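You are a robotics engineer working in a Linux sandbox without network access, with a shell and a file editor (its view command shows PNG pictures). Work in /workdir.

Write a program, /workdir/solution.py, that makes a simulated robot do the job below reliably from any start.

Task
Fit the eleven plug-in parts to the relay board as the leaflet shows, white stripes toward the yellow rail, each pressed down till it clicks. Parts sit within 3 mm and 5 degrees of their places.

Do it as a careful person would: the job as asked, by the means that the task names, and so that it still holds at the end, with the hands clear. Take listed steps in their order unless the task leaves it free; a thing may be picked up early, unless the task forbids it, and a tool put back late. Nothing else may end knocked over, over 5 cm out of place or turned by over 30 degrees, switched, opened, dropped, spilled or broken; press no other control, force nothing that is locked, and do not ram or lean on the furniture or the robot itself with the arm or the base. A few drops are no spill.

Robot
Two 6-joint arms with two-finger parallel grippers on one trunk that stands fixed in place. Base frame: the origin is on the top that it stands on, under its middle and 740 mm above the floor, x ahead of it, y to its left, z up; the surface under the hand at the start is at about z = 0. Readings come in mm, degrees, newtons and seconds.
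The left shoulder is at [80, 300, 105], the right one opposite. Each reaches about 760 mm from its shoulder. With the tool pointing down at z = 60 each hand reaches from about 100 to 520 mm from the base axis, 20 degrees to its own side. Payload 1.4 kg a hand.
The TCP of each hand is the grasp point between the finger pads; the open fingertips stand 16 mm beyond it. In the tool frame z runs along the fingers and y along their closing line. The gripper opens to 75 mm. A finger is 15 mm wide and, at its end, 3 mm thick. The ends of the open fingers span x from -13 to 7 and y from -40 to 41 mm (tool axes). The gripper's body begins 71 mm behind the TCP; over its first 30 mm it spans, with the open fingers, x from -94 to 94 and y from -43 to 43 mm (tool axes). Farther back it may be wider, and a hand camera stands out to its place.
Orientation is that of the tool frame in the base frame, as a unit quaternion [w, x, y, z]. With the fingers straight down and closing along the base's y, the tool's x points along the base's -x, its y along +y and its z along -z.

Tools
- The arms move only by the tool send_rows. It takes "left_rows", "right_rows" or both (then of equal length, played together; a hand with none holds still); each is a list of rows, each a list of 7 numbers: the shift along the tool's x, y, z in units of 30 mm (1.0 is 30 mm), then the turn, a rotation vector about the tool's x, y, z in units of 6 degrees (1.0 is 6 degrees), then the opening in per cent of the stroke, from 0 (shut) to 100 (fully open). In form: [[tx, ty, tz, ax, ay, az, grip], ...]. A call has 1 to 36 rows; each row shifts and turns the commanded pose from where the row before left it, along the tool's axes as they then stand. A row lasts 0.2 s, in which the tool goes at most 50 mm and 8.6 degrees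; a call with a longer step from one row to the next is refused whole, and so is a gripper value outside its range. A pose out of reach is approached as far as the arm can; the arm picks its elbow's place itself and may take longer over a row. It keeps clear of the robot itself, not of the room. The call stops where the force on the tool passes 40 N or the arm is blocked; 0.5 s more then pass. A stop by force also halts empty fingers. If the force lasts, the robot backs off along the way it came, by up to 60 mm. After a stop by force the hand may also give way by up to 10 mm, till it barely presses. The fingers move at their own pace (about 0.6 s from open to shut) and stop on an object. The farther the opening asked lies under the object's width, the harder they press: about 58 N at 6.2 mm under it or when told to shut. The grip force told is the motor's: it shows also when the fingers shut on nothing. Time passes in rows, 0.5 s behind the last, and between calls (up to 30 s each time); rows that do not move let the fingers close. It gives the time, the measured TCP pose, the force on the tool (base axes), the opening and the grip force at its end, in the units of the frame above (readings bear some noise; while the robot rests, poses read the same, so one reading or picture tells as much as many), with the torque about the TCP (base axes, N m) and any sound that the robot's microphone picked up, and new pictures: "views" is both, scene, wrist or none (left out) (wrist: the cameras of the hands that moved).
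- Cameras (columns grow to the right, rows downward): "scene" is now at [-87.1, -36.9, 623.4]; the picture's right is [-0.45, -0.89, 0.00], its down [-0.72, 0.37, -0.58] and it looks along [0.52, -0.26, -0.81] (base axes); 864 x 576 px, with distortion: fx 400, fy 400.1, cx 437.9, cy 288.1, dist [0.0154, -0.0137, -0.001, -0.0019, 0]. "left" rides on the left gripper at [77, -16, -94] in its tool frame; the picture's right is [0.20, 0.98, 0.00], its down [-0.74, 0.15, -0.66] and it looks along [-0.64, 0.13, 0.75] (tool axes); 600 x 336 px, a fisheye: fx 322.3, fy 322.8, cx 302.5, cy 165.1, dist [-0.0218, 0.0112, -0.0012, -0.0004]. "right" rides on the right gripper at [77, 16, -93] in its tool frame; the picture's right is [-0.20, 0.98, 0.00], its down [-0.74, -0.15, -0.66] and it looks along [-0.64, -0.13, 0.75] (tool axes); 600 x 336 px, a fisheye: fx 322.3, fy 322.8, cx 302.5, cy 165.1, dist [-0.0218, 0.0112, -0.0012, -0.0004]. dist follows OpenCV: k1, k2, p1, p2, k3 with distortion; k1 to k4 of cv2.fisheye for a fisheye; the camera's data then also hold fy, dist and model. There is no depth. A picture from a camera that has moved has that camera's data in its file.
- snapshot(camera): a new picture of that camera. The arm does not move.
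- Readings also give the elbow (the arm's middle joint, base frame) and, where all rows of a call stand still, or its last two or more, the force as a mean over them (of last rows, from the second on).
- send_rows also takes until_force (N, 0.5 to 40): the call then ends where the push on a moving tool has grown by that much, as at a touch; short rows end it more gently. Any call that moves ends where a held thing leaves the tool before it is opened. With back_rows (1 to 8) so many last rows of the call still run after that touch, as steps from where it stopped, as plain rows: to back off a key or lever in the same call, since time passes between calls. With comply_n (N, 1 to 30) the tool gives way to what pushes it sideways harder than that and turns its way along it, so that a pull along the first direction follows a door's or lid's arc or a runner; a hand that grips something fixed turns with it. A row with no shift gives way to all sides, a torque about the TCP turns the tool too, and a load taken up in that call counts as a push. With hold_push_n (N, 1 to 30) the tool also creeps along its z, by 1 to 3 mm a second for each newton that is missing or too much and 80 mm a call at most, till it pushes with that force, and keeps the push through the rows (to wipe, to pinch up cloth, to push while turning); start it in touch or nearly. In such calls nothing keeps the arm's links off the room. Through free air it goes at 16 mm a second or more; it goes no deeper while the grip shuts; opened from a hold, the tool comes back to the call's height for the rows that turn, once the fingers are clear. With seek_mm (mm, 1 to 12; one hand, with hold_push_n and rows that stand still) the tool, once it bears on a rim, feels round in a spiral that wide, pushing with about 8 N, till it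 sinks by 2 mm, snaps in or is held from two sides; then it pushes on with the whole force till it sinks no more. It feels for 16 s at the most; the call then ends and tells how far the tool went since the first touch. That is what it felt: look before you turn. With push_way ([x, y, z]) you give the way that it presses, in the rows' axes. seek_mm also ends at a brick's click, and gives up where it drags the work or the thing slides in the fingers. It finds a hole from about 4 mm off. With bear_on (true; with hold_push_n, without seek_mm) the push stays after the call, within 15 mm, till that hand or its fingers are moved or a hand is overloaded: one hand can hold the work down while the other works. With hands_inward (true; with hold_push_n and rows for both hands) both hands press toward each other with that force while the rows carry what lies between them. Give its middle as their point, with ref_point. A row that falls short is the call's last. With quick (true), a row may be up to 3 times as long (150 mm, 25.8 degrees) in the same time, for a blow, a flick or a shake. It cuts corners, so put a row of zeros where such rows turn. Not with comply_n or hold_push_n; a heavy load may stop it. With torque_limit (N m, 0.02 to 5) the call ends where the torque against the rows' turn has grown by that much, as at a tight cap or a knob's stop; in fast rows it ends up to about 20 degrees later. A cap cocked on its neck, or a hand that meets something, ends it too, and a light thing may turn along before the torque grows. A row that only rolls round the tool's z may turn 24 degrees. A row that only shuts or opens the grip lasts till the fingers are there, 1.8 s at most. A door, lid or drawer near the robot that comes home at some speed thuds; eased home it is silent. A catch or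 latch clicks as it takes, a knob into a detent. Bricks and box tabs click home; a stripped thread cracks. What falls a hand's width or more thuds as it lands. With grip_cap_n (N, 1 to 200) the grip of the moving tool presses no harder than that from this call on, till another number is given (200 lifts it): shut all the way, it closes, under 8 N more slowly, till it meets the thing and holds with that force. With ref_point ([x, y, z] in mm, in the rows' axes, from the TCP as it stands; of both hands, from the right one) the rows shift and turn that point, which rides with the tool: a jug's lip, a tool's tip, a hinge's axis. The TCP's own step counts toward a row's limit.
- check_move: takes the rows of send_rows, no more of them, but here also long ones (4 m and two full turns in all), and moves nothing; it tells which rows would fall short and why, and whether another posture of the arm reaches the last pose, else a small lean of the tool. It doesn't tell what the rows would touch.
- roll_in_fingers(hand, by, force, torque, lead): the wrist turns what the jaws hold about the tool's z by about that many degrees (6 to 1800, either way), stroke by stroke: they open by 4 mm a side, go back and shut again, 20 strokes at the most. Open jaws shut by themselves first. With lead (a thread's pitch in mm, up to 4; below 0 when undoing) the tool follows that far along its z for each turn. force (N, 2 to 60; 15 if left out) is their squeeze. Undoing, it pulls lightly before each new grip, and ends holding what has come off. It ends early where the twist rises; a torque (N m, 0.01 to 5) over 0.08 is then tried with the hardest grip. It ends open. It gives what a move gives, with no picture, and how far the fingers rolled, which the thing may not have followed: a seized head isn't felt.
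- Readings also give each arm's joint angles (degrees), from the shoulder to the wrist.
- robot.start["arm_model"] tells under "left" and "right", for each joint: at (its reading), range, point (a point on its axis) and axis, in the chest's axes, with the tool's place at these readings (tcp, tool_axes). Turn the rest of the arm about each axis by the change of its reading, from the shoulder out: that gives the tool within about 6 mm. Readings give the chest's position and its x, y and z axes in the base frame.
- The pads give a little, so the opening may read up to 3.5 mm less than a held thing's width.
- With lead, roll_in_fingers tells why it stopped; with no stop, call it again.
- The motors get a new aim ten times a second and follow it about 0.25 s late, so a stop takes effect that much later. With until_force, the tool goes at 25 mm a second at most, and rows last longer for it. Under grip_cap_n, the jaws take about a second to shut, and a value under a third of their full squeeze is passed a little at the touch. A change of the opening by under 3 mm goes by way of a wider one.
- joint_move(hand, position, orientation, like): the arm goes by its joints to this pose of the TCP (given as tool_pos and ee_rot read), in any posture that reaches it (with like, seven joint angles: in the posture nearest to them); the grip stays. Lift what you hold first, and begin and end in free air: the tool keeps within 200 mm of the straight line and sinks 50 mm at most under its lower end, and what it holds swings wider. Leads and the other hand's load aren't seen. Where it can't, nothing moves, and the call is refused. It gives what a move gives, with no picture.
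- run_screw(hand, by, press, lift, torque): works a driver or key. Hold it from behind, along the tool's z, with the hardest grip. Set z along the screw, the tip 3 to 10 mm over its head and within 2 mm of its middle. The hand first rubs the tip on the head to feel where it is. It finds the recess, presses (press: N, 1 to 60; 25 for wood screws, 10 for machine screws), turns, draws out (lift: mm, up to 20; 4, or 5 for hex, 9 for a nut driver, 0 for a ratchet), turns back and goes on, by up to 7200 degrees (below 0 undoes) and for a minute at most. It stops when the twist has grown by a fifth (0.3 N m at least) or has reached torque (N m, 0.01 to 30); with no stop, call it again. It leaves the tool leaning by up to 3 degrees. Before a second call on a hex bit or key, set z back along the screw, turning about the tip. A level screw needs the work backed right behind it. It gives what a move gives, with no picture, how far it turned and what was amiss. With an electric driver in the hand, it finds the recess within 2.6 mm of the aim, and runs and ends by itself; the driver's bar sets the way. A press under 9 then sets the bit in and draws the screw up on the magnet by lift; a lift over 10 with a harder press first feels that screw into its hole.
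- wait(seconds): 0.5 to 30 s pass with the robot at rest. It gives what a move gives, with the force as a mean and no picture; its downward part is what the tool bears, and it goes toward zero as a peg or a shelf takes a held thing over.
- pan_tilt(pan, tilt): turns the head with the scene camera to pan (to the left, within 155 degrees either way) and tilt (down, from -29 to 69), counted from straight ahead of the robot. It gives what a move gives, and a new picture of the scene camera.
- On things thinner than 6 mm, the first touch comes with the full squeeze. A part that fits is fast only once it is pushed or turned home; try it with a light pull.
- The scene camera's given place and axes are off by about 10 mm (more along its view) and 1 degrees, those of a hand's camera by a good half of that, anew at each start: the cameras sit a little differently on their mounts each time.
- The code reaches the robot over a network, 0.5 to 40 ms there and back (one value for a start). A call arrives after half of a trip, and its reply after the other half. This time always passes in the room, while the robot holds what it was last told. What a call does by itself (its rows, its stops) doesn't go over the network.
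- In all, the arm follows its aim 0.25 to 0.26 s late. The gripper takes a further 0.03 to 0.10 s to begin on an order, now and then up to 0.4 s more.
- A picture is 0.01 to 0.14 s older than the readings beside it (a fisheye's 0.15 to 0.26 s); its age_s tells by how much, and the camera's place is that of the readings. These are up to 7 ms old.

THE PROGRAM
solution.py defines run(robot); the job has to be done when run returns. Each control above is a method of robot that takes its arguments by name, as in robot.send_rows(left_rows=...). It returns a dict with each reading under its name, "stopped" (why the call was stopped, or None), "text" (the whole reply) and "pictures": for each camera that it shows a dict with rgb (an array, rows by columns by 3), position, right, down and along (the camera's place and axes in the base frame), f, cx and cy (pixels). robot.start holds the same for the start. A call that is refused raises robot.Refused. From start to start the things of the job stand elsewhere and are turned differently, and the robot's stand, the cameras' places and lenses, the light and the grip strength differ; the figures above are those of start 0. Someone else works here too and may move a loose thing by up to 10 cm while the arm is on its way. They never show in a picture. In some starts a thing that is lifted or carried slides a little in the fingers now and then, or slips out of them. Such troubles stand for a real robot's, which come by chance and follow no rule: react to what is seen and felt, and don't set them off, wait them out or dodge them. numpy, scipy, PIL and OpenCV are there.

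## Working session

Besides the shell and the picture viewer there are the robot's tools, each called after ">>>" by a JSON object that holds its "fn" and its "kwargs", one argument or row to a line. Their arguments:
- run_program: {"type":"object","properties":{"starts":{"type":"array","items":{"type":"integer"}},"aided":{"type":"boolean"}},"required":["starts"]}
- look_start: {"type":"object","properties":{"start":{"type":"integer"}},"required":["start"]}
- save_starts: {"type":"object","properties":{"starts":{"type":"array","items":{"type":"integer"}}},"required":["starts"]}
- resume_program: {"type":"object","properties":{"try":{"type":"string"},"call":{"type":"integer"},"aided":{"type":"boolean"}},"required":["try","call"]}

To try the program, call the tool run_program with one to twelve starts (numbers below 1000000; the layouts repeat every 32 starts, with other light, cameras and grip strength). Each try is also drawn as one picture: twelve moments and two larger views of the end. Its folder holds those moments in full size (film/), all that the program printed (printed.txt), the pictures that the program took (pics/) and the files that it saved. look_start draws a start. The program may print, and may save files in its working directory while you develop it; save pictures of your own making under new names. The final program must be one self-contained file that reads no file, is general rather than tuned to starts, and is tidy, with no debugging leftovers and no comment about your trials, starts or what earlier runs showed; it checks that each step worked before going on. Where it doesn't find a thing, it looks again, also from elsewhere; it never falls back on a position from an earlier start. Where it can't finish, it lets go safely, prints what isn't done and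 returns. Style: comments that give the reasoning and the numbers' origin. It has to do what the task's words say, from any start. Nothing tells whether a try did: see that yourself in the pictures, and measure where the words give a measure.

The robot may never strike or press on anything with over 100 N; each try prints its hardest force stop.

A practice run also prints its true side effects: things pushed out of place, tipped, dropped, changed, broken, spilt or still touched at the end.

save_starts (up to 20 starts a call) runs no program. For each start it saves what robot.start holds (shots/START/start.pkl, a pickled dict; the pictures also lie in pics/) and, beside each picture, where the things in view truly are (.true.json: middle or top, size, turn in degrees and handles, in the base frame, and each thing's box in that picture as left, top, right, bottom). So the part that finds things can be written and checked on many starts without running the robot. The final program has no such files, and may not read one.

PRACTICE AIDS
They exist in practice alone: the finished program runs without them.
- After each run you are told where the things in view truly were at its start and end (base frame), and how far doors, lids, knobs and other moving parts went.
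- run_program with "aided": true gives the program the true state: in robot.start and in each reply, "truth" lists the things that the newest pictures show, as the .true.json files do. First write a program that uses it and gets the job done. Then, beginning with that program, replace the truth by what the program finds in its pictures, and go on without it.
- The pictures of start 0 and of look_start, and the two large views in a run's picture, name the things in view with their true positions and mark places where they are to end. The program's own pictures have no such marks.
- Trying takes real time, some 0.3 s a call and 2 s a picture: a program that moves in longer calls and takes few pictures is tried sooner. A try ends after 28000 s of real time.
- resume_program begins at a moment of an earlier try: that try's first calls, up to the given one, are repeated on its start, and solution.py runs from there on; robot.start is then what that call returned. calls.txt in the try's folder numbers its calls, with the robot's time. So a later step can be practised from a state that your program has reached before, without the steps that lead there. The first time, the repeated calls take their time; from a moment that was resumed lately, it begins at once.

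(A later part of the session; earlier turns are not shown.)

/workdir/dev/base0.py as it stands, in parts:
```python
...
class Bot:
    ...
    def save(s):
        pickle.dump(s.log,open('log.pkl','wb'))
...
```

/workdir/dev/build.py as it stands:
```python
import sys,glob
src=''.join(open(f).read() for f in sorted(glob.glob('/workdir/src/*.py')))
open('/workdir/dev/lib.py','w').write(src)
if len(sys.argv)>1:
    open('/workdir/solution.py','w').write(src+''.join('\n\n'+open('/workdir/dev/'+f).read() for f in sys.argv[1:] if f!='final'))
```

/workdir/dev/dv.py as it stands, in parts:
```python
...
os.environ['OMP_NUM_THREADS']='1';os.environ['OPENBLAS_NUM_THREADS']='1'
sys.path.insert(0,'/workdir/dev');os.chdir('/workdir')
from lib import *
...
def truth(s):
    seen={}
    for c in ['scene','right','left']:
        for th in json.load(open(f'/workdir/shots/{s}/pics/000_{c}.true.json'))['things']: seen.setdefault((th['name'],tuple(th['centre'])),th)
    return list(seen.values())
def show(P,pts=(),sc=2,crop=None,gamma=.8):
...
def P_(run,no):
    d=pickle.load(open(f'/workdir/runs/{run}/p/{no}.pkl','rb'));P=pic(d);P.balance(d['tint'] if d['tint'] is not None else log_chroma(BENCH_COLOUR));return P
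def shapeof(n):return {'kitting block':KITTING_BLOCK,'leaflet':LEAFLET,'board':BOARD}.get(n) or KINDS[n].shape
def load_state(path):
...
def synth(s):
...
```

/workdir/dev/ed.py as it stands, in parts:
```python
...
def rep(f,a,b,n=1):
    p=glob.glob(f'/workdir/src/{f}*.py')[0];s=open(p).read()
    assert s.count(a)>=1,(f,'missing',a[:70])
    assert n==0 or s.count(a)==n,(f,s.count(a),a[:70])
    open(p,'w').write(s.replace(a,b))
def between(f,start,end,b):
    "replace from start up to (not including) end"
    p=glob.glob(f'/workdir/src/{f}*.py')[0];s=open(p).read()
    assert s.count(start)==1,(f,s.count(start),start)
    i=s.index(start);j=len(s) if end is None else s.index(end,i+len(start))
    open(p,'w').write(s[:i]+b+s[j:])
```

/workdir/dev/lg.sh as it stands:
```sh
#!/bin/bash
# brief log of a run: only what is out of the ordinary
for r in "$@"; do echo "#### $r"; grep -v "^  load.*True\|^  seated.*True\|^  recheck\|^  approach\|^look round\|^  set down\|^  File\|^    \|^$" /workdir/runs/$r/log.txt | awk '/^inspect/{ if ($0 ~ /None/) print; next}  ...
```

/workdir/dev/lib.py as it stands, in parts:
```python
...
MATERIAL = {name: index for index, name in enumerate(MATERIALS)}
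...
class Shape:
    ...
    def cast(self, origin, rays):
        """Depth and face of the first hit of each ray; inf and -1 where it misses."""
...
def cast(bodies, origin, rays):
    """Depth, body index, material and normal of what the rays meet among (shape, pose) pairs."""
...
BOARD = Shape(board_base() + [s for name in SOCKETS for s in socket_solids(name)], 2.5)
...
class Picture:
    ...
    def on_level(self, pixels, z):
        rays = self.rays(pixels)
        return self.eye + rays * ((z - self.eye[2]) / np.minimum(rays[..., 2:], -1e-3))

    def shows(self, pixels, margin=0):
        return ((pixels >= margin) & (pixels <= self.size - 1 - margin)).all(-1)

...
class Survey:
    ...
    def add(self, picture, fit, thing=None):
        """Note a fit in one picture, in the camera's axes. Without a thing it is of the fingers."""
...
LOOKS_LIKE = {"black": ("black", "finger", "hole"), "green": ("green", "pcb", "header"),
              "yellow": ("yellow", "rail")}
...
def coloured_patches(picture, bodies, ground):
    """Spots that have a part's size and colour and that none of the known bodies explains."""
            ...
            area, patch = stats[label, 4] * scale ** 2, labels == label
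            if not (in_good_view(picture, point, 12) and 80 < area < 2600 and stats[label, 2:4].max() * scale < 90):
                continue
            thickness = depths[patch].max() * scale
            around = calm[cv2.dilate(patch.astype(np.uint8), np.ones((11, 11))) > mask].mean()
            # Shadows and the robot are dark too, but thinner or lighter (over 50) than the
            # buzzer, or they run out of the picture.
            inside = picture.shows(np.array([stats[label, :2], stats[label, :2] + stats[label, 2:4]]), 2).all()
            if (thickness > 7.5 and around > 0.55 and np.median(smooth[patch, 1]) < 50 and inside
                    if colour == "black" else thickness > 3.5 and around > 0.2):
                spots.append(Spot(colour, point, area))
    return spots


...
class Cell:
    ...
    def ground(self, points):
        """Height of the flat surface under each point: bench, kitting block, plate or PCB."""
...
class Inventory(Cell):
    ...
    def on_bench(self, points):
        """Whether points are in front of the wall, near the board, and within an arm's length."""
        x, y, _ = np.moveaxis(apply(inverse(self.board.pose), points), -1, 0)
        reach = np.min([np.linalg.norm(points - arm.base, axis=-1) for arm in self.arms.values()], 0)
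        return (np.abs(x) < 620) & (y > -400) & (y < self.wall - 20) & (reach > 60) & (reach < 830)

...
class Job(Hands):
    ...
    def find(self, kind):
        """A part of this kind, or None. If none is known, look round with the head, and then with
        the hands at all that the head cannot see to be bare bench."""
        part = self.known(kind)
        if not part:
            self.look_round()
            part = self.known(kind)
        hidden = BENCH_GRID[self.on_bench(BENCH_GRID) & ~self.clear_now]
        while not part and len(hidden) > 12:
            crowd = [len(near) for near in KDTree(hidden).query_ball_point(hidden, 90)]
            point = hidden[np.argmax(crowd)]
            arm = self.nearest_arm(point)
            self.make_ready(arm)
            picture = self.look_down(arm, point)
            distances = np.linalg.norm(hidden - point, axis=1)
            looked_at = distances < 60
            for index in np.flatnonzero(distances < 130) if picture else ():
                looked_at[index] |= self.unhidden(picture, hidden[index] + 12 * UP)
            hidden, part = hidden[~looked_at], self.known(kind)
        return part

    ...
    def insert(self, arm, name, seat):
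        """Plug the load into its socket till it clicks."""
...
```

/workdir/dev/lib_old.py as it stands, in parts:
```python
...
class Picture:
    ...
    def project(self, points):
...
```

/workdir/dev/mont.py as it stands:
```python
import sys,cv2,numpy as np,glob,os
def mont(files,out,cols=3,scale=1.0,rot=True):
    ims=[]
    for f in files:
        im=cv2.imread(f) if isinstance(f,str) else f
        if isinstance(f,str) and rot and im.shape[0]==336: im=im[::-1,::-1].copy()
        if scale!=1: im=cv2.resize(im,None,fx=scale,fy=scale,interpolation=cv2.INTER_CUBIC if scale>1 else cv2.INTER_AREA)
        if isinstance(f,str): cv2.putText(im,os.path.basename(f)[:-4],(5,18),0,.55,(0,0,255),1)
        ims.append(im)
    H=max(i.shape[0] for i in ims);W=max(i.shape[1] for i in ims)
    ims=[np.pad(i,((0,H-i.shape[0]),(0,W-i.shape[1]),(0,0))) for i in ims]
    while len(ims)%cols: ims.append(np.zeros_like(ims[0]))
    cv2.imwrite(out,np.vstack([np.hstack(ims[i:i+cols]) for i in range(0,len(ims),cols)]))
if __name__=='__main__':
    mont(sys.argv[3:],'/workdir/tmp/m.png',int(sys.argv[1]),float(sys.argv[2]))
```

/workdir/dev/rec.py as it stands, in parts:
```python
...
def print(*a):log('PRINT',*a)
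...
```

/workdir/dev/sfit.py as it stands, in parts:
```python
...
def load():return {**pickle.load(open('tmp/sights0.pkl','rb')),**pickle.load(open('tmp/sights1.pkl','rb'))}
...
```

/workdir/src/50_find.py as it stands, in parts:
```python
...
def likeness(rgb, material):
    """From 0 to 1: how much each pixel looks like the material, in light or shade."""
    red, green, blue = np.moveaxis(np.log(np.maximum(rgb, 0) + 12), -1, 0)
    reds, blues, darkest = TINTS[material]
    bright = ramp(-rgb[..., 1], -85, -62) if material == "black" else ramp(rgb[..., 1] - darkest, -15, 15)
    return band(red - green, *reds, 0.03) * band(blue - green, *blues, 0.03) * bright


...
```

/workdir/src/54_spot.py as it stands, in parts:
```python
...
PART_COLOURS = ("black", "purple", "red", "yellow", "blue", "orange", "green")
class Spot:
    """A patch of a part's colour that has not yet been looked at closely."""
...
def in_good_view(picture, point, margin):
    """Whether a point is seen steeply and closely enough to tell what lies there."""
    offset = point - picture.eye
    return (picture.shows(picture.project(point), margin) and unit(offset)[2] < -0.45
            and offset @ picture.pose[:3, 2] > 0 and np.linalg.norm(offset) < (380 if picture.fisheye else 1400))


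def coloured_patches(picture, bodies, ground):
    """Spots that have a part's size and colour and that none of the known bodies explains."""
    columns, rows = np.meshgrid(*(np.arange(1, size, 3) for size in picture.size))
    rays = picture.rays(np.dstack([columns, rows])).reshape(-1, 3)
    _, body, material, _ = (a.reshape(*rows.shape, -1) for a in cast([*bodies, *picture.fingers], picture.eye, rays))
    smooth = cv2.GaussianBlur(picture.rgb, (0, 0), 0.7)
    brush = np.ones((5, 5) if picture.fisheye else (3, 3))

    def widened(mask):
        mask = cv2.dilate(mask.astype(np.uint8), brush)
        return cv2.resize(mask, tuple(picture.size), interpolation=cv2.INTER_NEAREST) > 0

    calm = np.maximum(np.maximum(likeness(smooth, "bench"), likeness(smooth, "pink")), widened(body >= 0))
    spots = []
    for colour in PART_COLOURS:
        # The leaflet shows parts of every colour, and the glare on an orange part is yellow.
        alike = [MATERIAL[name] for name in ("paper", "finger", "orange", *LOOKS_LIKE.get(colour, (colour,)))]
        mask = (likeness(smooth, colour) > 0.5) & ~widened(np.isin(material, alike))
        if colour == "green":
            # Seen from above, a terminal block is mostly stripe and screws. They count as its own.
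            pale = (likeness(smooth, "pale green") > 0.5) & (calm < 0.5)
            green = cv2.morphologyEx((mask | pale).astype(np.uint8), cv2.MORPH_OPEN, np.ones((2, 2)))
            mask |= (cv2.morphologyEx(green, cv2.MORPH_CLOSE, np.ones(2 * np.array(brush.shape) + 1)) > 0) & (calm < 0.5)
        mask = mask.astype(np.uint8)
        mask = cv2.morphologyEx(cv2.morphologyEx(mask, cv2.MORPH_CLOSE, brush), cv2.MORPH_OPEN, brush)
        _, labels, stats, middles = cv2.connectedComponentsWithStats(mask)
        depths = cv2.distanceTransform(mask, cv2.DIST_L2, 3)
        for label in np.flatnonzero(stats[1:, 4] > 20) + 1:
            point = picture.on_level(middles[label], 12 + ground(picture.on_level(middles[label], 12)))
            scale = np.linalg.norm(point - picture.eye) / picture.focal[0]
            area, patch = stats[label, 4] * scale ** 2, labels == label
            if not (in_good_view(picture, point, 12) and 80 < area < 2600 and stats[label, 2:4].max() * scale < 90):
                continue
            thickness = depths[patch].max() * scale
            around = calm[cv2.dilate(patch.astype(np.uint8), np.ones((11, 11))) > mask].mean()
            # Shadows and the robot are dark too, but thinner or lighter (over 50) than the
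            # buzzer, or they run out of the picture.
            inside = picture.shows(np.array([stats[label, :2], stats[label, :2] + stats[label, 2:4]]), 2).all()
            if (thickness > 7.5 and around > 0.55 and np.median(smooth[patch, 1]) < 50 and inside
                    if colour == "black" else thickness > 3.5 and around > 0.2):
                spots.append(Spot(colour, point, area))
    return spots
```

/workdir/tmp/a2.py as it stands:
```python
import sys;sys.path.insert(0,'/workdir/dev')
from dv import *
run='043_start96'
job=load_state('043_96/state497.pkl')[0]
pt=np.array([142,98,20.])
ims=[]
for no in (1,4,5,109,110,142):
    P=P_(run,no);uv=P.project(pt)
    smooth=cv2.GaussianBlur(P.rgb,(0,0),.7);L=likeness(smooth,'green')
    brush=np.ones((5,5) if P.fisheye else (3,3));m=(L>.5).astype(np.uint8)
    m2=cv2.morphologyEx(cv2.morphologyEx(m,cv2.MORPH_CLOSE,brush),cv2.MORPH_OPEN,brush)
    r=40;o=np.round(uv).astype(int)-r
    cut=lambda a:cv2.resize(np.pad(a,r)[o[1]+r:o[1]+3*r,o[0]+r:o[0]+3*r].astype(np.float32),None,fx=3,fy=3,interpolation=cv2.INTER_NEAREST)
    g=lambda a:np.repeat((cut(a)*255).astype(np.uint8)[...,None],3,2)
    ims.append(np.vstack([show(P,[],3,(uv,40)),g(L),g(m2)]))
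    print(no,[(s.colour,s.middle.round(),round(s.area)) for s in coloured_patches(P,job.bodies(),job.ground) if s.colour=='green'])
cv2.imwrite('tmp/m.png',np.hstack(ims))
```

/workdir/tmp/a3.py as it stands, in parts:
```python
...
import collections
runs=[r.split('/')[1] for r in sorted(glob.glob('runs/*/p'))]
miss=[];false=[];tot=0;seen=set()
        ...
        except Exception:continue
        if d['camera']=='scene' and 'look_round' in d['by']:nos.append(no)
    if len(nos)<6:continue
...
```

View /workdir/tmp/m.png

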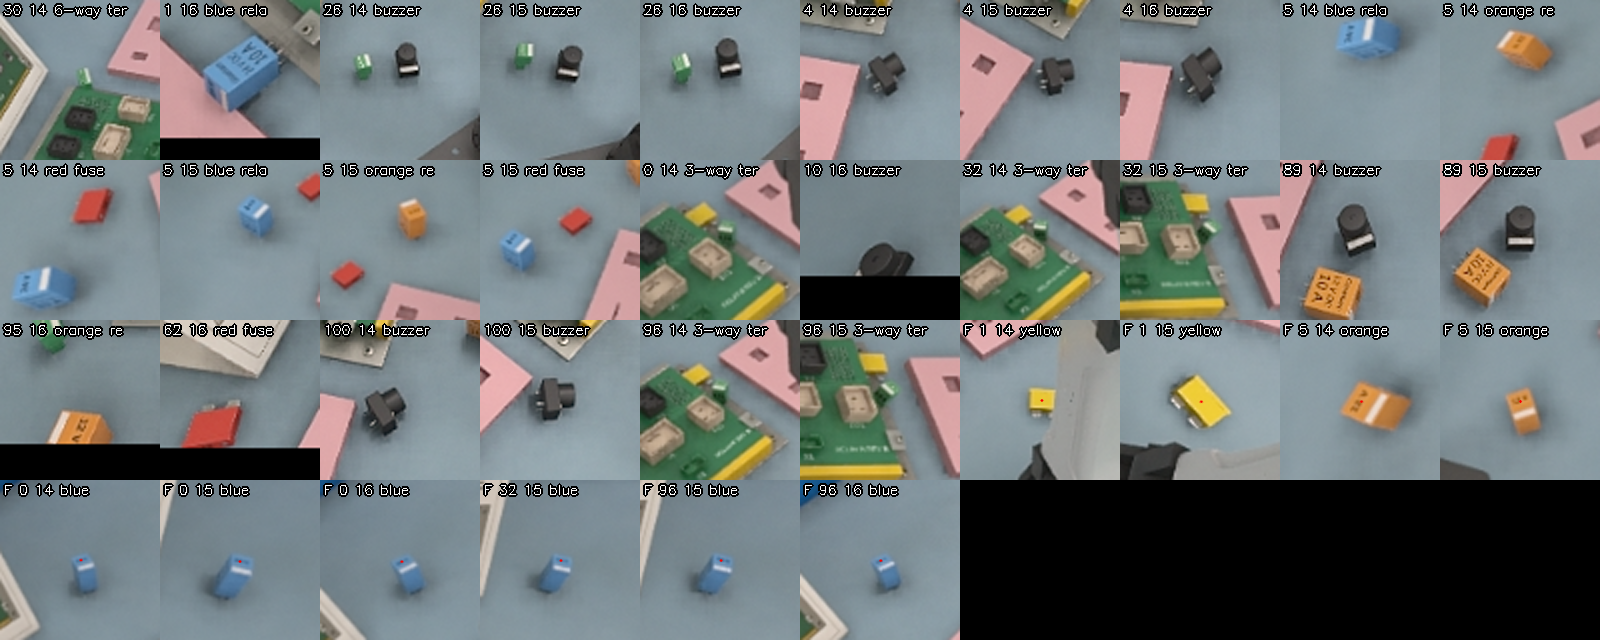

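```bash
cd /workdir; export OMP_NUM_THREADS=1 OPENBLAS_NUM_THREADS=1; cat > tmp/a4.py <<'E'
import sys;sys.path.insert(0,'/workdir/dev')
from dv import *
import inspect as I
src=I.getsource(lib.coloured_patches).replace("            if (thickness > 7.5 and","            if colour=='black':LOG.append((point,area,thickness,around,np.median(smooth[patch,1]),inside,np.median(smooth[(cv2.dilate(patch.astype(np.uint8), np.ones((15, 15))) > cv2.dilate(patch.astype(np.uint8), np.ones((7, 7)))),1])))\n            if (thickness > 7.5 and")
lib.LOG=[];exec(src,lib.__dict__)
runs=[r.split('/')[1] for r in sorted(glob.glob('runs/*/p'))]
seen=set();R=[]
for run in runs:
    s=int(run.split('start')[1])
    if s in seen or run<'014':continue
    job=synth(s%32);c=np.array([t for t in truth(s%32) if 'buzzer' in t['name']][0]['centre']) if any('buzzer' in t['name'] for t in truth(s%32)) else np.array([9999,0,0])
    nos=[]
    for no in range(2,22):
        try:d=pickle.load(open(f'runs/{run}/p/{no}.pkl','rb'))
        except Exception:continue
        if d['camera']=='scene' and 'look_round' in d['by']:nos.append(no)
    if len(nos)<6:continue
    seen.add(s)
    for no in nos[3:6]:
        P=P_(run,no)
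        bodies=[(shapeof(n),t) for n,t in P.things if n in('leaflet','kitting block')]+[(BOARD,P.board)]
        lib.LOG.clear();lib.coloured_patches(P,bodies,job.ground)
        for p,*v in lib.LOG:
            if job.on_bench(p):R.append((np.linalg.norm(p[:2]-c[:2])<45,s,no,*v,*p[:2]))
R=np.array(R,float);np.save('tmp/R.npy',R)
print('true');T=R[R[:,0]==1];print(np.percentile(T[:,3:9],[0,5,50,95,100],axis=0))
ok=(T[:,4]>7.5)&(T[:,5]>.55)&(T[:,6]<50)&(T[:,7]>0);print(T[~ok][:,1:])
F=R[R[:,0]==0];print(len(F));print(F[(F[:,4]>5)&(F[:,5]>.4)&(F[:,7]>0)][:,1:])
E
time python3 tmp/a4.py
```

```text
true
[[  86.3     2.89    0.53   21.99    1.     83.92]
 [ 428.03    9.31    0.76   29.38    1.     95.9 ]
 [ 792.43   12.79    0.9    40.86    1.    109.42]
 [1528.35   18.84    0.98   53.84    1.    126.71]
 [1841.97   21.92    0.99   59.49    1.    131.22]]
[[  26.     14.    484.96   10.07    0.82   54.21    1.    131.22  201.28 -288.05]
 [  26.     15.    728.87   11.37    0.93   50.88    1.    127.33  197.99 -279.34]
 [  26.     16.    608.11   11.14    0.84   54.03    1.    128.86  199.48 -288.01]
 [   4.     14.    872.88   13.95    0.97   53.84    1.    115.05  173.67 -134.38]
 [   4.     15.    792.85   13.32    0.96   50.54    1.    109.32  174.82 -141.95]
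 [   4.     16.   1400.02   16.81    0.98   53.18    1.    114.15  174.69 -129.34]
 [  15.     15.    169.65    6.51    0.91   40.86    1.     98.44  511.55  -81.22]
 [  19.     14.    174.98    5.07    0.53   52.6     1.     89.84  370.69 -277.56]
 [  89.     14.    603.26   11.89    0.78   51.35    1.    112.18  202.09 -105.67]
 [  89.     15.    508.01   10.89    0.84   51.87    1.    113.47  203.7  -106.45]
 [  89.     15.     96.14    2.89    0.71   21.99    1.     83.92  183.97 -102.29]
 [  34.     15.     86.3     4.41    0.75   37.      1.    101.62  240.29  142.59]
 [ 100.     14.    792.43   13.72    0.92   54.7     1.    118.88  172.27 -113.33]
 [ 100.     15.    700.59   12.66    0.85   59.49    1.    126.83  173.5  -122.51]]
224
[[  18.     14.    367.79    5.6     1.     63.24    1.    102.11  394.93  -52.12]
 [  18.     15.    414.95    5.93    1.     62.41    1.     99.61  405.84  -47.96]
 [  18.     15.    232.3     5.43    1.     60.44    1.     96.71  343.84 -111.5 ]
 [  18.     16.    845.69    6.81    1.     58.29    1.    100.17  387.54  -61.07]
 [  18.     16.    425.38    5.77    1.     58.7     1.     94.36  343.73 -104.14]
 [  21.     14.    333.38    6.87    0.44   62.78    1.     87.46  641.41   73.91]
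 [  21.     14.    384.93    8.      0.93   58.44    1.     92.83  406.85  -31.95]
 [  21.     14.    396.59    6.17    1.     60.2     1.    104.83  315.29 -122.14]
 [  21.     14.    233.69    5.54    0.53   54.21    1.     87.44  286.81  224.25]
 [  21.     15.    270.86    6.94    0.92   56.35    1.     92.72  407.33  -30.13]
 [  21.     15.    276.6     5.2     1.     59.99    1.    105.45  310.95 -126.31]
 [  21.     16.    333.85    7.12    0.73   56.97    1.     99.24  477.91   12.7 ]
 [  21.     16.    780.86    9.57    0.94   57.39    1.     87.4   399.68  -37.38]
 [  21.     16.    647.09    7.87    1.     58.95    1.    102.36  314.61 -121.52]
 [  29.     14.    391.01    5.94    1.     63.06    1.     99.07  408.5   -47.93]
 [  29.     14.    260.2     5.87    1.     64.34    1.    102.89  323.58 -129.12]
 [  30.     15.    314.54    6.12    1.     67.46    1.     92.13  398.53  -57.14]
 [  30.     15.    517.27    6.48    0.43   56.17    1.     55.33 -210.21  -56.74]
 [  30.     16.    176.21    5.01    1.     65.86    1.    106.38  305.79 -142.99]
 [   1.     15.    207.71    5.9     0.57   56.01    1.     96.31  308.9  -351.7 ]
 [   1.     16.    241.93    6.19    1.     58.25    1.     99.08  272.79  -75.11]
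 [   2.     14.    403.28    6.07    0.99   66.47    1.     93.71  402.66  -52.99]
 [   2.     15.    763.94    6.16    0.99   65.85    1.     93.03  388.91  -59.54]
 [   2.     15.    385.77    5.87    1.     63.01    1.     95.81  312.85 -130.31]
 [   2.     15.    752.25    6.21    0.41   59.88    1.     58.1   -98.48  -15.58]
 [   2.     16.    834.93    6.43    1.     63.11    1.     96.63  390.94  -65.05]
 [   2.     16.    458.65    5.84    1.     64.46    1.    100.91  314.21 -134.29]
 [  26.     14.    371.41    5.83    1.     63.91    1.     96.    330.43  -70.5 ]
 [  26.     15.    396.27    6.84    1.     63.66    1.     92.45  332.3   -60.82]
 [  26.     16.    546.18    6.22    1.     59.93    1.     96.23  329.18  -72.76]
 [  26.     16.    323.24    5.91    1.     62.11    1.    105.19  246.98 -148.97]
 [   4.     14.    498.87    5.3     1.     65.29    1.     99.77  311.1   -66.29]
 [   4.     15.    500.79    6.27    1.     64.84    1.     96.73  313.05  -67.88]
 [   4.     15.    714.41    5.26    1.     63.69    1.     96.96  250.72 -128.31]
 [   4.     16.    371.98    5.55    1.     63.29    1.    110.91  244.98 -138.1 ]
 [  10.     14.    625.36    6.94    1.     59.17    1.    101.51  376.99  -53.86]
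 [  10.     14.    397.05    5.87    1.     62.43    1.    102.36  301.25 -124.41]
 [  10.     15.    512.56    6.83    1.     60.05    1.    101.8   377.88  -48.17]
 [  10.     15.    342.53    5.06    1.     61.58    1.    104.36  294.95 -129.35]
 [  15.     14.    325.62    6.32    1.     63.36    1.     98.82  412.47  -31.51]
 [  15.     15.    312.34    5.59    1.     64.4     1.     98.43  320.34 -114.9 ]
 [  15.     16.    364.68    6.04    1.     63.51    1.    105.51  320.47 -119.3 ]
 [  19.     14.    473.98    6.61    1.     59.45    1.    101.99  389.26  -41.82]
 [  19.     14.    500.98    5.55    1.     60.7     1.    108.47  305.83 -121.  ]
 [  19.     15.    327.56    6.72    1.     60.6     1.    104.09  392.71  -33.01]
 [  19.     15.    591.3     6.18    1.     61.61    1.    103.63  310.34 -115.94]
 [  19.     16.    986.97    8.42    1.     58.08    1.     98.92  379.    -52.42]
 [  19.     16.    781.84    7.31    1.     58.31    1.    107.92  307.04 -120.2 ]
 [  32.     16.    160.84    5.71    1.     62.15    1.    103.64  268.47 -180.89]
 [  53.     14.    434.54    8.3     0.9    65.43    1.     94.42  410.23  -32.3 ]
 [  53.     16.    249.14    5.99    1.     62.48    1.     95.88  339.28 -103.06]
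 [  53.     16.    320.03    5.01    1.     63.68    1.    104.69  313.28 -124.1 ]
 [  74.     14.    324.85    5.45    1.     64.54    1.    100.64  391.29  -70.2 ]
 [  80.     15.    404.81    5.63    1.     61.38    1.     99.17  316.27 -137.51]
 [  80.     16.    140.98    5.94    1.     58.06    1.    107.71  410.85  -53.41]
 [  80.     16.    691.3     6.67    1.     58.92    1.    103.72  320.62 -138.37]
 [  89.     14.    308.78    8.09    1.     57.99    1.     95.17  399.07  -44.05]
 [  89.     14.    610.34    6.25    1.     59.21    1.    104.64  328.23 -128.24]
 [  89.     15.    327.81    8.21    0.99   60.76    1.     96.11  398.01  -42.23]
 [  89.     15.    582.78    6.2     1.     59.74    1.     99.54  328.1  -127.86]
 [  89.     16.    404.65    8.23    1.     55.28    1.     91.76  400.49  -45.4 ]
 [  89.     16.    224.21    6.56    1.     54.83    1.     88.52  360.69  -82.08]
 [  89.     16.   1028.58    7.31    1.     58.42    1.    103.25  333.52 -122.98]
 [  95.     14.    767.86    6.69    1.     64.66    1.    102.54  298.44 -121.1 ]
 [  95.     15.    427.67    6.65    1.     62.06    1.     99.67  312.21 -107.06]
 [  34.     14.    563.46    6.13    0.99   65.99    1.     96.19  402.72  -39.84]
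 [  34.     14.    216.18    5.53    1.     61.26    1.     89.72  320.94 -114.82]
 [  34.     15.    733.93    6.83    0.98   63.91    1.     93.59  395.14  -40.78]
 [  34.     15.    109.35    5.66    1.     65.81    1.     85.3   316.89 -112.67]
 [  34.     16.    921.73    7.13    1.     61.43    1.     94.13  395.42  -47.28]
 [  34.     16.    289.53    5.91    1.     62.13    1.     82.83  319.95 -114.33]
 [  47.     16.    390.8     6.48    1.     64.51    1.    104.76  294.45 -146.42]
 [  47.     16.    195.77    5.03    0.52   60.29    1.     89.26  355.21  -12.45]
 [  54.     16.    390.5     6.21    1.     63.78    1.    104.1   311.92 -140.69]
 [  59.     14.    679.34    5.6     0.99   64.7     1.     95.93  339.45 -112.19]
 [  59.     14.    475.31    5.14    1.     61.84    1.    104.24  274.15 -173.56]
 [  59.     15.    556.19    7.42    0.98   64.24    1.     92.55  365.02 -102.7 ]
 [  59.     15.    440.86    5.04    1.     60.51    1.     97.35  273.83 -169.43]
 [  62.     14.    526.39    5.33    1.     66.75    1.     97.05  385.79  -48.06]
 [  62.     16.    213.69    5.16    1.     61.14    1.    102.02  303.69 -123.87]
 [ 100.     14.    533.36    5.93    1.     58.35    1.    104.58  327.73  -39.2 ]
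 [ 100.     14.    387.2     5.64    1.     58.84    1.    110.83  250.95 -110.77]
 [ 100.     16.    217.83    5.75    0.75   63.58    1.     99.94  429.39   32.48]
 [ 102.     15.    183.73    5.03    0.65   54.31    1.     84.42  224.85 -130.52]
 [ 102.     16.    260.45    6.61    0.68   52.63    1.     82.48  225.95 -124.23]
 [ 102.     16.    452.87    5.93    1.     59.75    1.    104.67  233.23  -57.2 ]
 [ 115.     14.    714.7     5.72    1.     61.06    1.    102.71  383.92  -74.64]]
real	0m25.676s
user	0m23.847s
sys	0m2.167s
```

```bash
cd /workdir; export OMP_NUM_THREADS=1 OPENBLAS_NUM_THREADS=1; python3 - <<'E'
import sys;sys.path.insert(0,'dev')
from ed import *
between('54','def coloured_patches','                spots.append(Spot(colour, point, area))','''def coloured_patches(picture, bodies, ground):
    """Spots that have a part's size and colour and that none of the known bodies explains."""
    columns, rows = np.meshgrid(*(np.arange(1, size, 3) for size in picture.size))
    rays = picture.rays(np.dstack([columns, rows])).reshape(-1, 3)
    _, body, material, _ = (a.reshape(*rows.shape, -1) for a in cast([*bodies, *picture.fingers], picture.eye, rays))
    smooth = cv2.GaussianBlur(picture.rgb, (0, 0), 0.7)
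    width = 5 if picture.fisheye else 3

    def brushed(mask, way, size):
        return cv2.morphologyEx(mask.astype(np.uint8), way, np.ones((size, size)))

    def widened(mask):
        mask = brushed(mask, cv2.MORPH_DILATE, width)
        return cv2.resize(mask, tuple(picture.size), interpolation=cv2.INTER_NEAREST) > 0

    calm = np.maximum(np.maximum(likeness(smooth, "bench"), likeness(smooth, "pink")), widened(body >= 0))
    spots = []
    for colour in PART_COLOURS:
        # The leaflet shows parts of every colour, and the glare on an orange part is yellow.
        alike = [MATERIAL[name] for name in ("paper", "finger", "orange", *LOOKS_LIKE.get(colour, (colour,)))]
        mask = (likeness(smooth, colour) > 0.5) & ~widened(np.isin(material, alike))
        if colour == "green":
            # From above, stripe and screws cut a terminal block into thin and pale strips.
            strips = brushed(mask | (likeness(smooth, "pale green") > 0.5) & (calm < 0.5), cv2.MORPH_OPEN, 2)
            mask |= (brushed(strips, cv2.MORPH_CLOSE, 2 * width + 1) > 0) & (calm < 0.5)
        mask = brushed(brushed(mask, cv2.MORPH_CLOSE, width), cv2.MORPH_OPEN, width)
        _, labels, stats, middles = cv2.connectedComponentsWithStats(mask)
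        depths = cv2.distanceTransform(mask, cv2.DIST_L2, 3)
        for label in np.flatnonzero(stats[1:, 4] > 20) + 1:
            point = picture.on_level(middles[label], 12 + ground(picture.on_level(middles[label], 12)))
            scale = np.linalg.norm(point - picture.eye) / picture.focal[0]
            area, patch = stats[label, 4] * scale ** 2, labels == label
            if not (in_good_view(picture, point, 12) and 80 < area < 2600 and stats[label, 2:4].max() * scale < 90):
                continue
            thickness, rim = depths[patch].max() * scale, brushed(patch, cv2.MORPH_DILATE, 11) > mask
            # Shadows and the robot are dark too, but they are thinner than the buzzer, or run
            # out of the picture, or are lighter: over 50, and over half of what is round them.
            inside = picture.shows(np.array([stats[label, :2], stats[label, :2] + stats[label, 2:4]]), 2).all()
            dark = np.median(smooth[patch, 1]) < max(50, 0.54 * np.median(smooth[rim, 1]))
            if (thickness > 7.5 and calm[rim].mean() > 0.55 and dark and inside
                    if colour == "black" else thickness > 3.5 and calm[rim].mean() > 0.2):
''')
rep('82','while not part and len(hidden) > 12:','while not part and len(hidden) > 3:')
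E
sed -n 60,70p src/54_spot.py; python3 dev/build.py rec.py; python3 tmp/a2.py; python3 tmp/a3.py
```

```text
            # Shadows and the robot are dark too, but they are thinner than the buzzer, or run
            # out of the picture, or are lighter: over 50, and over half of what is round them.
            inside = picture.shows(np.array([stats[label, :2], stats[label, :2] + stats[label, 2:4]]), 2).all()
            dark = np.median(smooth[patch, 1]) < max(50, 0.54 * np.median(smooth[rim, 1]))
            if (thickness > 7.5 and calm[rim].mean() > 0.55 and dark and inside
                    if colour == "black" else thickness > 3.5 and calm[rim].mean() > 0.2):
                spots.append(Spot(colour, point, area))
    return spots
1 [('green', array([145.,  85.,  12.]), 578)]
4 [('green', array([ 356., -464.,   12.]), 226), ('green', array([147.,  79.,  12.]), 908)]
5 [('green', array([150.,  91.,  12.]), 376)]
109 [('green', array([150.,  85.,  12.]), 898)]
110 [('green', array([153.,  85.,  12.]), 347)]
142 [('green', array([150.,  89.,  12.]), 253)]
30 850 16 10
```

```bash
cd /workdir; export OMP_NUM_THREADS=1 OPENBLAS_NUM_THREADS=1; cat > tmp/a5.py <<'E'
import sys;sys.path.insert(0,'/workdir/dev')
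from dv import *
import lib_old
ims=[];n=0
for run in ['043_start100','043_start102','043_start115','043_start96','037_start34','037_start47','036_start80','036_start95']:
    s=int(run.split('start')[1]);job=synth(s%32)
    for no in range(2,150):
        try:P=P_(run,no)
        except Exception:continue
        if not any(b in P.by for b in('inspect','look_down','look_round')) or P.board is None:continue
        n+=1
        bodies=[(shapeof(n_),t) for n_,t in P.things]+[(BOARD,P.board)]
        new=[x for x in coloured_patches(P,bodies,job.ground) if job.on_bench(x.middle) and x.colour in('green','black')]
        if not new:continue
        old=lib_old.coloured_patches(P,bodies,job.ground)
        for x in new:
            if not any(o.colour==x.colour and np.linalg.norm(o.middle-x.middle)<26 for o in old):
                ims.append(label(show(P,[P.project(x.middle)],1.6,(P.project(x.middle),50)),f'{s} {no} {x.colour}'))
print(n,len(ims))
while len(ims)%10:ims.append(ims[0]*0)
cv2.imwrite('tmp/m.png',np.vstack([np.hstack(ims[i:i+10]) for i in range(0,len(ims),10)]))
E
time python3 tmp/a5.py
```

```text
430 40
real	1m10.992s
user	1m9.111s
sys	0m4.672s
```

View /workdir/tmp/m.png

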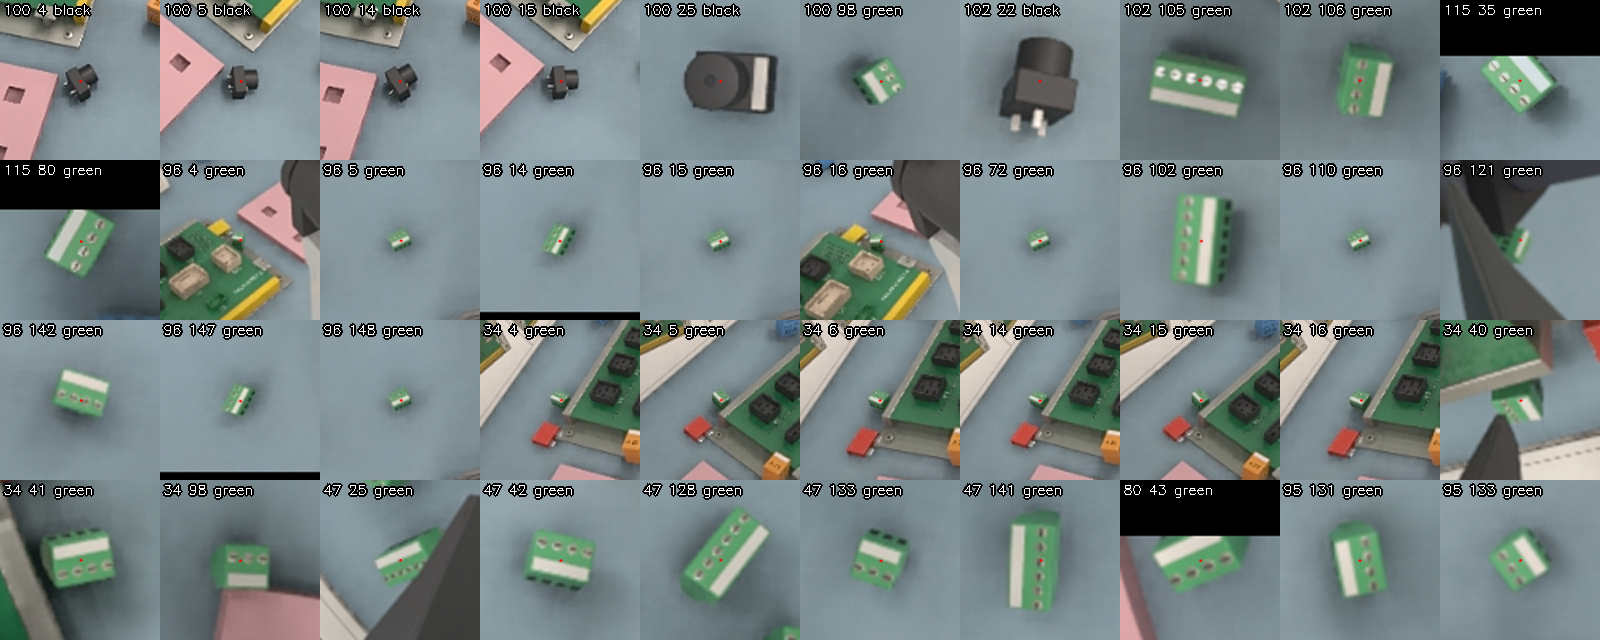

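```bash
cd /workdir; export OMP_NUM_THREADS=1 OPENBLAS_NUM_THREADS=1; python3 dev/build.py rec.py; python3 dev/lint.py
```

```text
3253 lines
```

>>> {"fn": "run_program", "kwargs": {
  "starts": [99,104,116,118]
}}

```text
start 99: the program ran to its end; ended at 1147 s after 644 calls; force stops 0; side effects: none; picture: runs/044_start99/film.png
truly, at the start (base frame, mm): blue relay middle [464.0, -52.0, 19.0], turned -38.0 degrees; orange relay middle [380.0, -39.0, 17.0], turned 21.0 degrees; orange relay middle [263.0, -277.0, 19.0], turned -34.0 degrees; blue relay middle [746.0, -321.0, 19.0], turned -123.0 degrees; red fuse middle [136.0, 84.0, 5.0], turned 150.0 degrees; yellow fuse middle [402.0, -443.0, 5.0], turned 38.0 degrees; processor module middle [369.0, -428.0, 13.0], turned 33.0 degrees; plug-in buzzer middle [202.0, -105.0, 16.0], turned 61.0 degrees; three-way terminal block middle [434.0, -371.0, 13.0], turned -118.0 degrees; six-way terminal block middle [537.0, -509.0, 13.0], turned 179.0 degrees; four-way terminal block middle [109.0, -11.0, 13.0], turned -164.0 degrees; kitting block middle [633.0, -385.0, 6.0], turned -45.0 degrees; leaflet middle [588.0, 55.0, 133.0], turned -45.0 degrees; kitting block middle [251.0, -4.0, 6.0], turned -45.0 degrees
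truly, at the end (base frame, mm): blue relay middle [422.0, -96.0, 45.0], turned -45.0 degrees; orange relay middle [457.0, -130.0, 45.0], turned -45.0 degrees; orange relay middle [493.0, -166.0, 45.0], turned -45.0 degrees; blue relay middle [528.0, -202.0, 45.0], turned -45.0 degrees; red fuse middle [385.0, -132.0, 40.0], turned 135.0 degrees; yellow fuse middle [425.0, -172.0, 40.0], turned 135.0 degrees; processor module middle [470.0, -217.0, 39.0], turned -45.0 degrees; plug-in buzzer middle [510.0, -265.0, 41.0], turned -45.0 degrees; three-way terminal block middle [349.0, -168.0, 39.0], turned -45.0 degrees; six-way terminal block middle [392.0, -211.0, 39.0], turned -45.0 degrees; four-way terminal block middle [437.0, -256.0, 39.0], turned -45.0 degrees

start 104: the program ran to its end; ended at 1126 s after 613 calls; force stops 0; side effects: none; picture: runs/044_start104/film.png
truly, at the start (base frame, mm): blue relay middle [301.0, -288.0, 19.0], turned 19.0 degrees; orange relay middle [418.0, 25.0, 19.0], turned -153.0 degrees; orange relay middle [477.0, -46.0, 19.0], turned -126.0 degrees; blue relay middle [613.0, -253.0, 19.0], turned -129.0 degrees; red fuse middle [192.0, 160.0, 5.0], turned -63.0 degrees; yellow fuse middle [618.0, -515.0, 5.0], turned -23.0 degrees; processor module middle [491.0, -492.0, 13.0], turned -10.0 degrees; plug-in buzzer middle [371.0, 187.0, 16.0], turned -162.0 degrees; three-way terminal block middle [328.0, -351.0, 13.0], turned 53.0 degrees; six-way terminal block middle [354.0, -314.0, 13.0], turned -14.0 degrees; four-way terminal block middle [280.0, -191.0, 13.0], turned -60.0 degrees; kitting block middle [633.0, -385.0, 6.0], turned -45.0 degrees; leaflet middle [629.0, 48.0, 133.0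], turned -35.0 degrees; kitting block middle [251.0, -4.0, 6.0], turned -45.0 degrees
truly, at the end (base frame, mm): blue relay middle [528.0, -202.0, 45.0], turned -45.0 degrees; orange relay middle [493.0, -166.0, 45.0], turned -45.0 degrees; orange relay middle [457.0, -131.0, 45.0], turned -45.0 degrees; blue relay middle [422.0, -95.0, 45.0], turned -45.0 degrees; red fuse middle [385.0, -132.0, 40.0], turned 135.0 degrees; yellow fuse middle [425.0, -172.0, 40.0], turned 135.0 degrees; processor module middle [470.0, -217.0, 39.0], turned -45.0 degrees; plug-in buzzer middle [510.0, -265.0, 41.0], turned -45.0 degrees; three-way terminal block middle [349.0, -168.0, 39.0], turned -45.0 degrees; six-way terminal block middle [392.0, -211.0, 39.0], turned -45.0 degrees; four-way terminal block middle [437.0, -256.0, 39.0], turned -45.0 degrees

start 116: the program ran to its end; ended at 1528 s after 812 calls; force stops 0; side effects: none; picture: runs/044_start116/film.png
truly, at the start (base frame, mm): blue relay middle [351.0, 51.0, 19.0], turned -101.0 degrees; orange relay middle [197.0, 158.0, 19.0], turned 147.0 degrees; orange relay middle [248.0, 142.0, 19.0], turned -90.0 degrees; blue relay middle [391.0, -350.0, 19.0], turned 10.0 degrees; red fuse middle [144.0, 37.0, 5.0], turned -144.0 degrees; yellow fuse middle [669.0, -279.0, 5.0], turned 70.0 degrees; processor module middle [463.0, -388.0, 13.0], turned 107.0 degrees; plug-in buzzer middle [291.0, -110.0, 14.0], turned -8.0 degrees; three-way terminal block middle [673.0, -504.0, 13.0], turned 101.0 degrees; six-way terminal block middle [766.0, -423.0, 13.0], turned -114.0 degrees; four-way terminal block middle [286.0, -242.0, 13.0], turned 67.0 degrees; kitting block middle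 [633.0, -385.0, 6.0], turned -45.0 degrees; kitting block middle [251.0, -4.0, 6.0], turned -45.0 degrees; leaflet middle [640.0, -2.0, 133.0], turned -39.0 degrees
truly, at the end (base frame, mm): blue relay middle [528.0, -201.0, 45.0], turned -45.0 degrees; orange relay middle [457.0, -131.0, 45.0], turned -45.0 degrees; orange relay middle [493.0, -166.0, 45.0], turned -45.0 degrees; blue relay middle [422.0, -95.0, 45.0], turned -45.0 degrees; red fuse middle [385.0, -132.0, 40.0], turned 135.0 degrees; yellow fuse middle [425.0, -172.0, 40.0], turned 135.0 degrees; processor module middle [470.0, -217.0, 39.0], turned -45.0 degrees; plug-in buzzer middle [510.0, -265.0, 41.0], turned -45.0 degrees; three-way terminal block middle [349.0, -168.0, 39.0], turned -45.0 degrees; six-way terminal block middle [392.0, -211.0, 39.0], turned -45.0 degrees; four-way terminal block middle [437.0, -256.0, 39.0], turned -45.0 degrees

start 118: the program ran to its end; ended at 2405 s after 1116 calls; force stops 0; side effects: none; picture: runs/044_start118/film.png
truly, at the start (base frame, mm): blue relay middle [238.0, -197.0, 19.0], turned 16.0 degrees; orange relay middle [298.0, -273.0, 19.0], turned 115.0 degrees; orange relay middle [123.0, 60.0, 19.0], turned 57.0 degrees; blue relay middle [607.0, -264.0, 19.0], turned 161.0 degrees; red fuse middle [255.0, 62.0, 21.0], turned 46.0 degrees; yellow fuse middle [550.0, -508.0, 5.0], turned 165.0 degrees; processor module middle [746.0, -504.0, 13.0], turned -33.0 degrees; plug-in buzzer middle [221.0, -135.0, 16.0], turned -166.0 degrees; three-way terminal block middle [703.0, -456.0, 13.0], turned 168.0 degrees; six-way terminal block middle [494.0, -474.0, 13.0], turned 72.0 degrees; four-way terminal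 block middle [316.0, 180.0, 13.0], turned 139.0 degrees; leaflet middle [587.0, 78.0, 133.0], turned -54.0 degrees; kitting block middle [265.0, 4.0, 6.0], turned -44.0 degrees
truly, at the end (base frame, mm): blue relay middle [528.0, -202.0, 45.0], turned -45.0 degrees; orange relay middle [457.0, -131.0, 45.0], turned -45.0 degrees; orange relay middle [493.0, -166.0, 45.0], turned -45.0 degrees; blue relay middle [422.0, -96.0, 45.0], turned -45.0 degrees; red fuse middle [385.0, -132.0, 40.0], turned 135.0 degrees; yellow fuse middle [425.0, -172.0, 40.0], turned 135.0 degrees; processor module middle [470.0, -217.0, 39.0], turned -45.0 degrees; plug-in buzzer middle [510.0, -265.0, 41.0], turned -45.0 degrees; three-way terminal block middle [349.0, -168.0, 39.0], turned -45.0 degrees; six-way terminal block middle [392.0, -211.0, 39.0], turned -46.0 degrees; four-way terminal block middle [437.0, -256.0, 39.0], turned -45.0 degrees
```

```bash
cd /workdir; dev/lg.sh 044_start99 044_start104 044_start116 044_start118
```

```text
#### 044_start99
calibrated right 7 pic 13 [  4.6 -11.1  -2.5   0.   -0.4  -0
BZ1 c35 t87 pr 
U1 c78 t155 pr 
F1 c122 t229 calibrated left 5 pic 40 [  6.1 -12.3  -2.1   0.2  -0.5  -1.
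pr pr 
F2 c195 t384 pr pr 
K1 c245 t458 pr 
K2 c283 t521 pr pr pr 
K3 c370 t668 inspect 86 orange [ 398.7 -163.7   36. ] -> None
pr 
K4 c411 t727 inspect 97 blue [ 774.4 -380.6   12. ] -> None
  rough 435 right
  aside 442 {'topple': False} [164.3 -99.5  22.2]
pr pr pr 
X1 c526 t959 pr 
X2 c562 t1012 pr 
X3 c599 t1066 pr PRINT all eleven parts are fitted
end c235 t 
#### 044_start104
calibrated right 7 pic 13 [ 14.5 -13.3  -2.5   0.2   0.2   0
BZ1 c36 t98 calibrated left 5 pic 22 [ 10.2 -19.6  -1.8   0.4   0.1   0.
pr pr 
U1 c116 t259 pr 
F1 c155 t315 pr pr 
F2 c215 t432   in the way 221 [ 320.  -290.4   12. ]
  in the way 227 [ 315.  -301.4   19. ]
  rough 237 right
  aside 243 {'topple': False} [ 169.  -112.3   19. ]
  rough 254 right
  aside 260 {'topple': False} [ 259.  -513.7    4.8]
pr 
K1 c299 t645 pr 
K2 c347 t728 pr pr 
K3 c418 t850 pr 
K4 c455 t895 pr 
X1 c496 t955 pr 
X2 c548 t1040 pr 
X3 c578 t1076 pr PRINT all eleven parts are fitted
end c281 t 
#### 044_start116
calibrated right 7 pic 13 [-14.2   1.   -4.    0.1  -0.3  -0
BZ1 c35 t86   rough 55 right
  aside 61 {'topple': False} [ 139.6 -112.8   13.3]
pr pr pr 
U1 c147 t318 pr calibrated left 5 pic 50 [-5.   4.3 -5.8 -0.3 -0.6 -1.6] [ 1
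pr pr 
F1 c253 t514   in the way 259 [ 259.6 -243.3   12. ]
pr pr 
F2 c322 t636   rough 342 right
  aside 348 {'topple': False} [ 135.1 -111.5    4.3]
pr pr 
K1 c406 t804 pr 
K2 c444 t866 pr 
K3 c489 t949 pr 
K4 c522 t990 pr 
X1 c564 t1046 pr pr 
X2 c625 t1145   dragged 647 right [-32.5 -56.3   0. ] [ 0.
  rough 668 right
  aside 676 {'topple': False} [ 158.4 -107.3    8.8]
 X 686 137 pick no free way 0.28/0.30/254
PRINT setback at X2: no free way
pr  X 709 141 recheck the 6-way terminal block is not where it was 0.48/0.31/519
 X 709 141 set_down the 6-way terminal block is not where it was 0.48/0.31/519
PRINT setback at X2: the 6-way terminal block is not where it was
pr pr 
X3 c777 t1474 pr PRINT all eleven parts are fitted
end c382 t 
#### 044_start118
calibrated right 7 pic 13 [-14.6  10.9  -1.9  -0.1  -0.6   0
BZ1 c36 t97 pr 
U1 c73 t158 inspect 32 green [ 700.8 -443.8   12. ] -> None
  dragged 111 right [-62.8 -16.8   0. ] [ 0.
inspect 41 green [ 703.5 -450.2   12. ] -> None
  rough 146 right
  aside 152 {'topple': False} [131.9 -90.   11.5]
pr 
F1 c193 t436 calibrated left 5 pic 54 [-9.3  9.  -2.3  0.2 -1.  -0.7] [ 0
  loose 249 True 29.9 []
pl pl pr 
F2 c324 t712   in the way 336 [ 293.4 -273.7   12. ]
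  in the way 342 [ 292.2 -264.3   19. ]
  rough 349 right
  aside 355 {'topple': False} [ 138.  -105.8   17. ]
  rough 364 right
  aside 370 {'topple': False} [ 239.9 -437.4    4.6]
pr 
K1 c409 t931 pr pr 
K2 c469 t1031 pr 
K3 c505 t1091 pr 
K4 c553 t1174 inspect 116 blue [ 220.5 -140.1   12. ] -> None
pr 
X1 c594 t1241 inspect 129 green [ 706.3 -443.    12. ] -> None
inspect 138 green [ 698.5 -455.4   12. ] -> None
inspect 148 green [ 703.9 -450.1   12. ] -> None
inspect 164 green [ 699.1 -454.6   12. ] -> None
inspect 172 green [ 709.6 -453.7   12. ] -> None
inspect 185 green [ 701.6 -449.8   12. ] -> None
PRINT no 3-way terminal block is to be found
X2 c827 t1833 pr   pressed on 873 6-way terminal block True snap
X3 c875 t1891 pr pr 
X1 c927 t1962 inspect 215 green [ 705.6 -443.6   12. ] -> None
inspect 228 green [ 704.3 -450.5   12. ] -> None
inspect 244 green [ 698.5 -453.8   12. ] -> None
  rough 1069 right
  aside 1076 {'topple': False} [ 133.8 -103.7    9.8]
pr PRINT all eleven parts are fitted
end c569 t 
```

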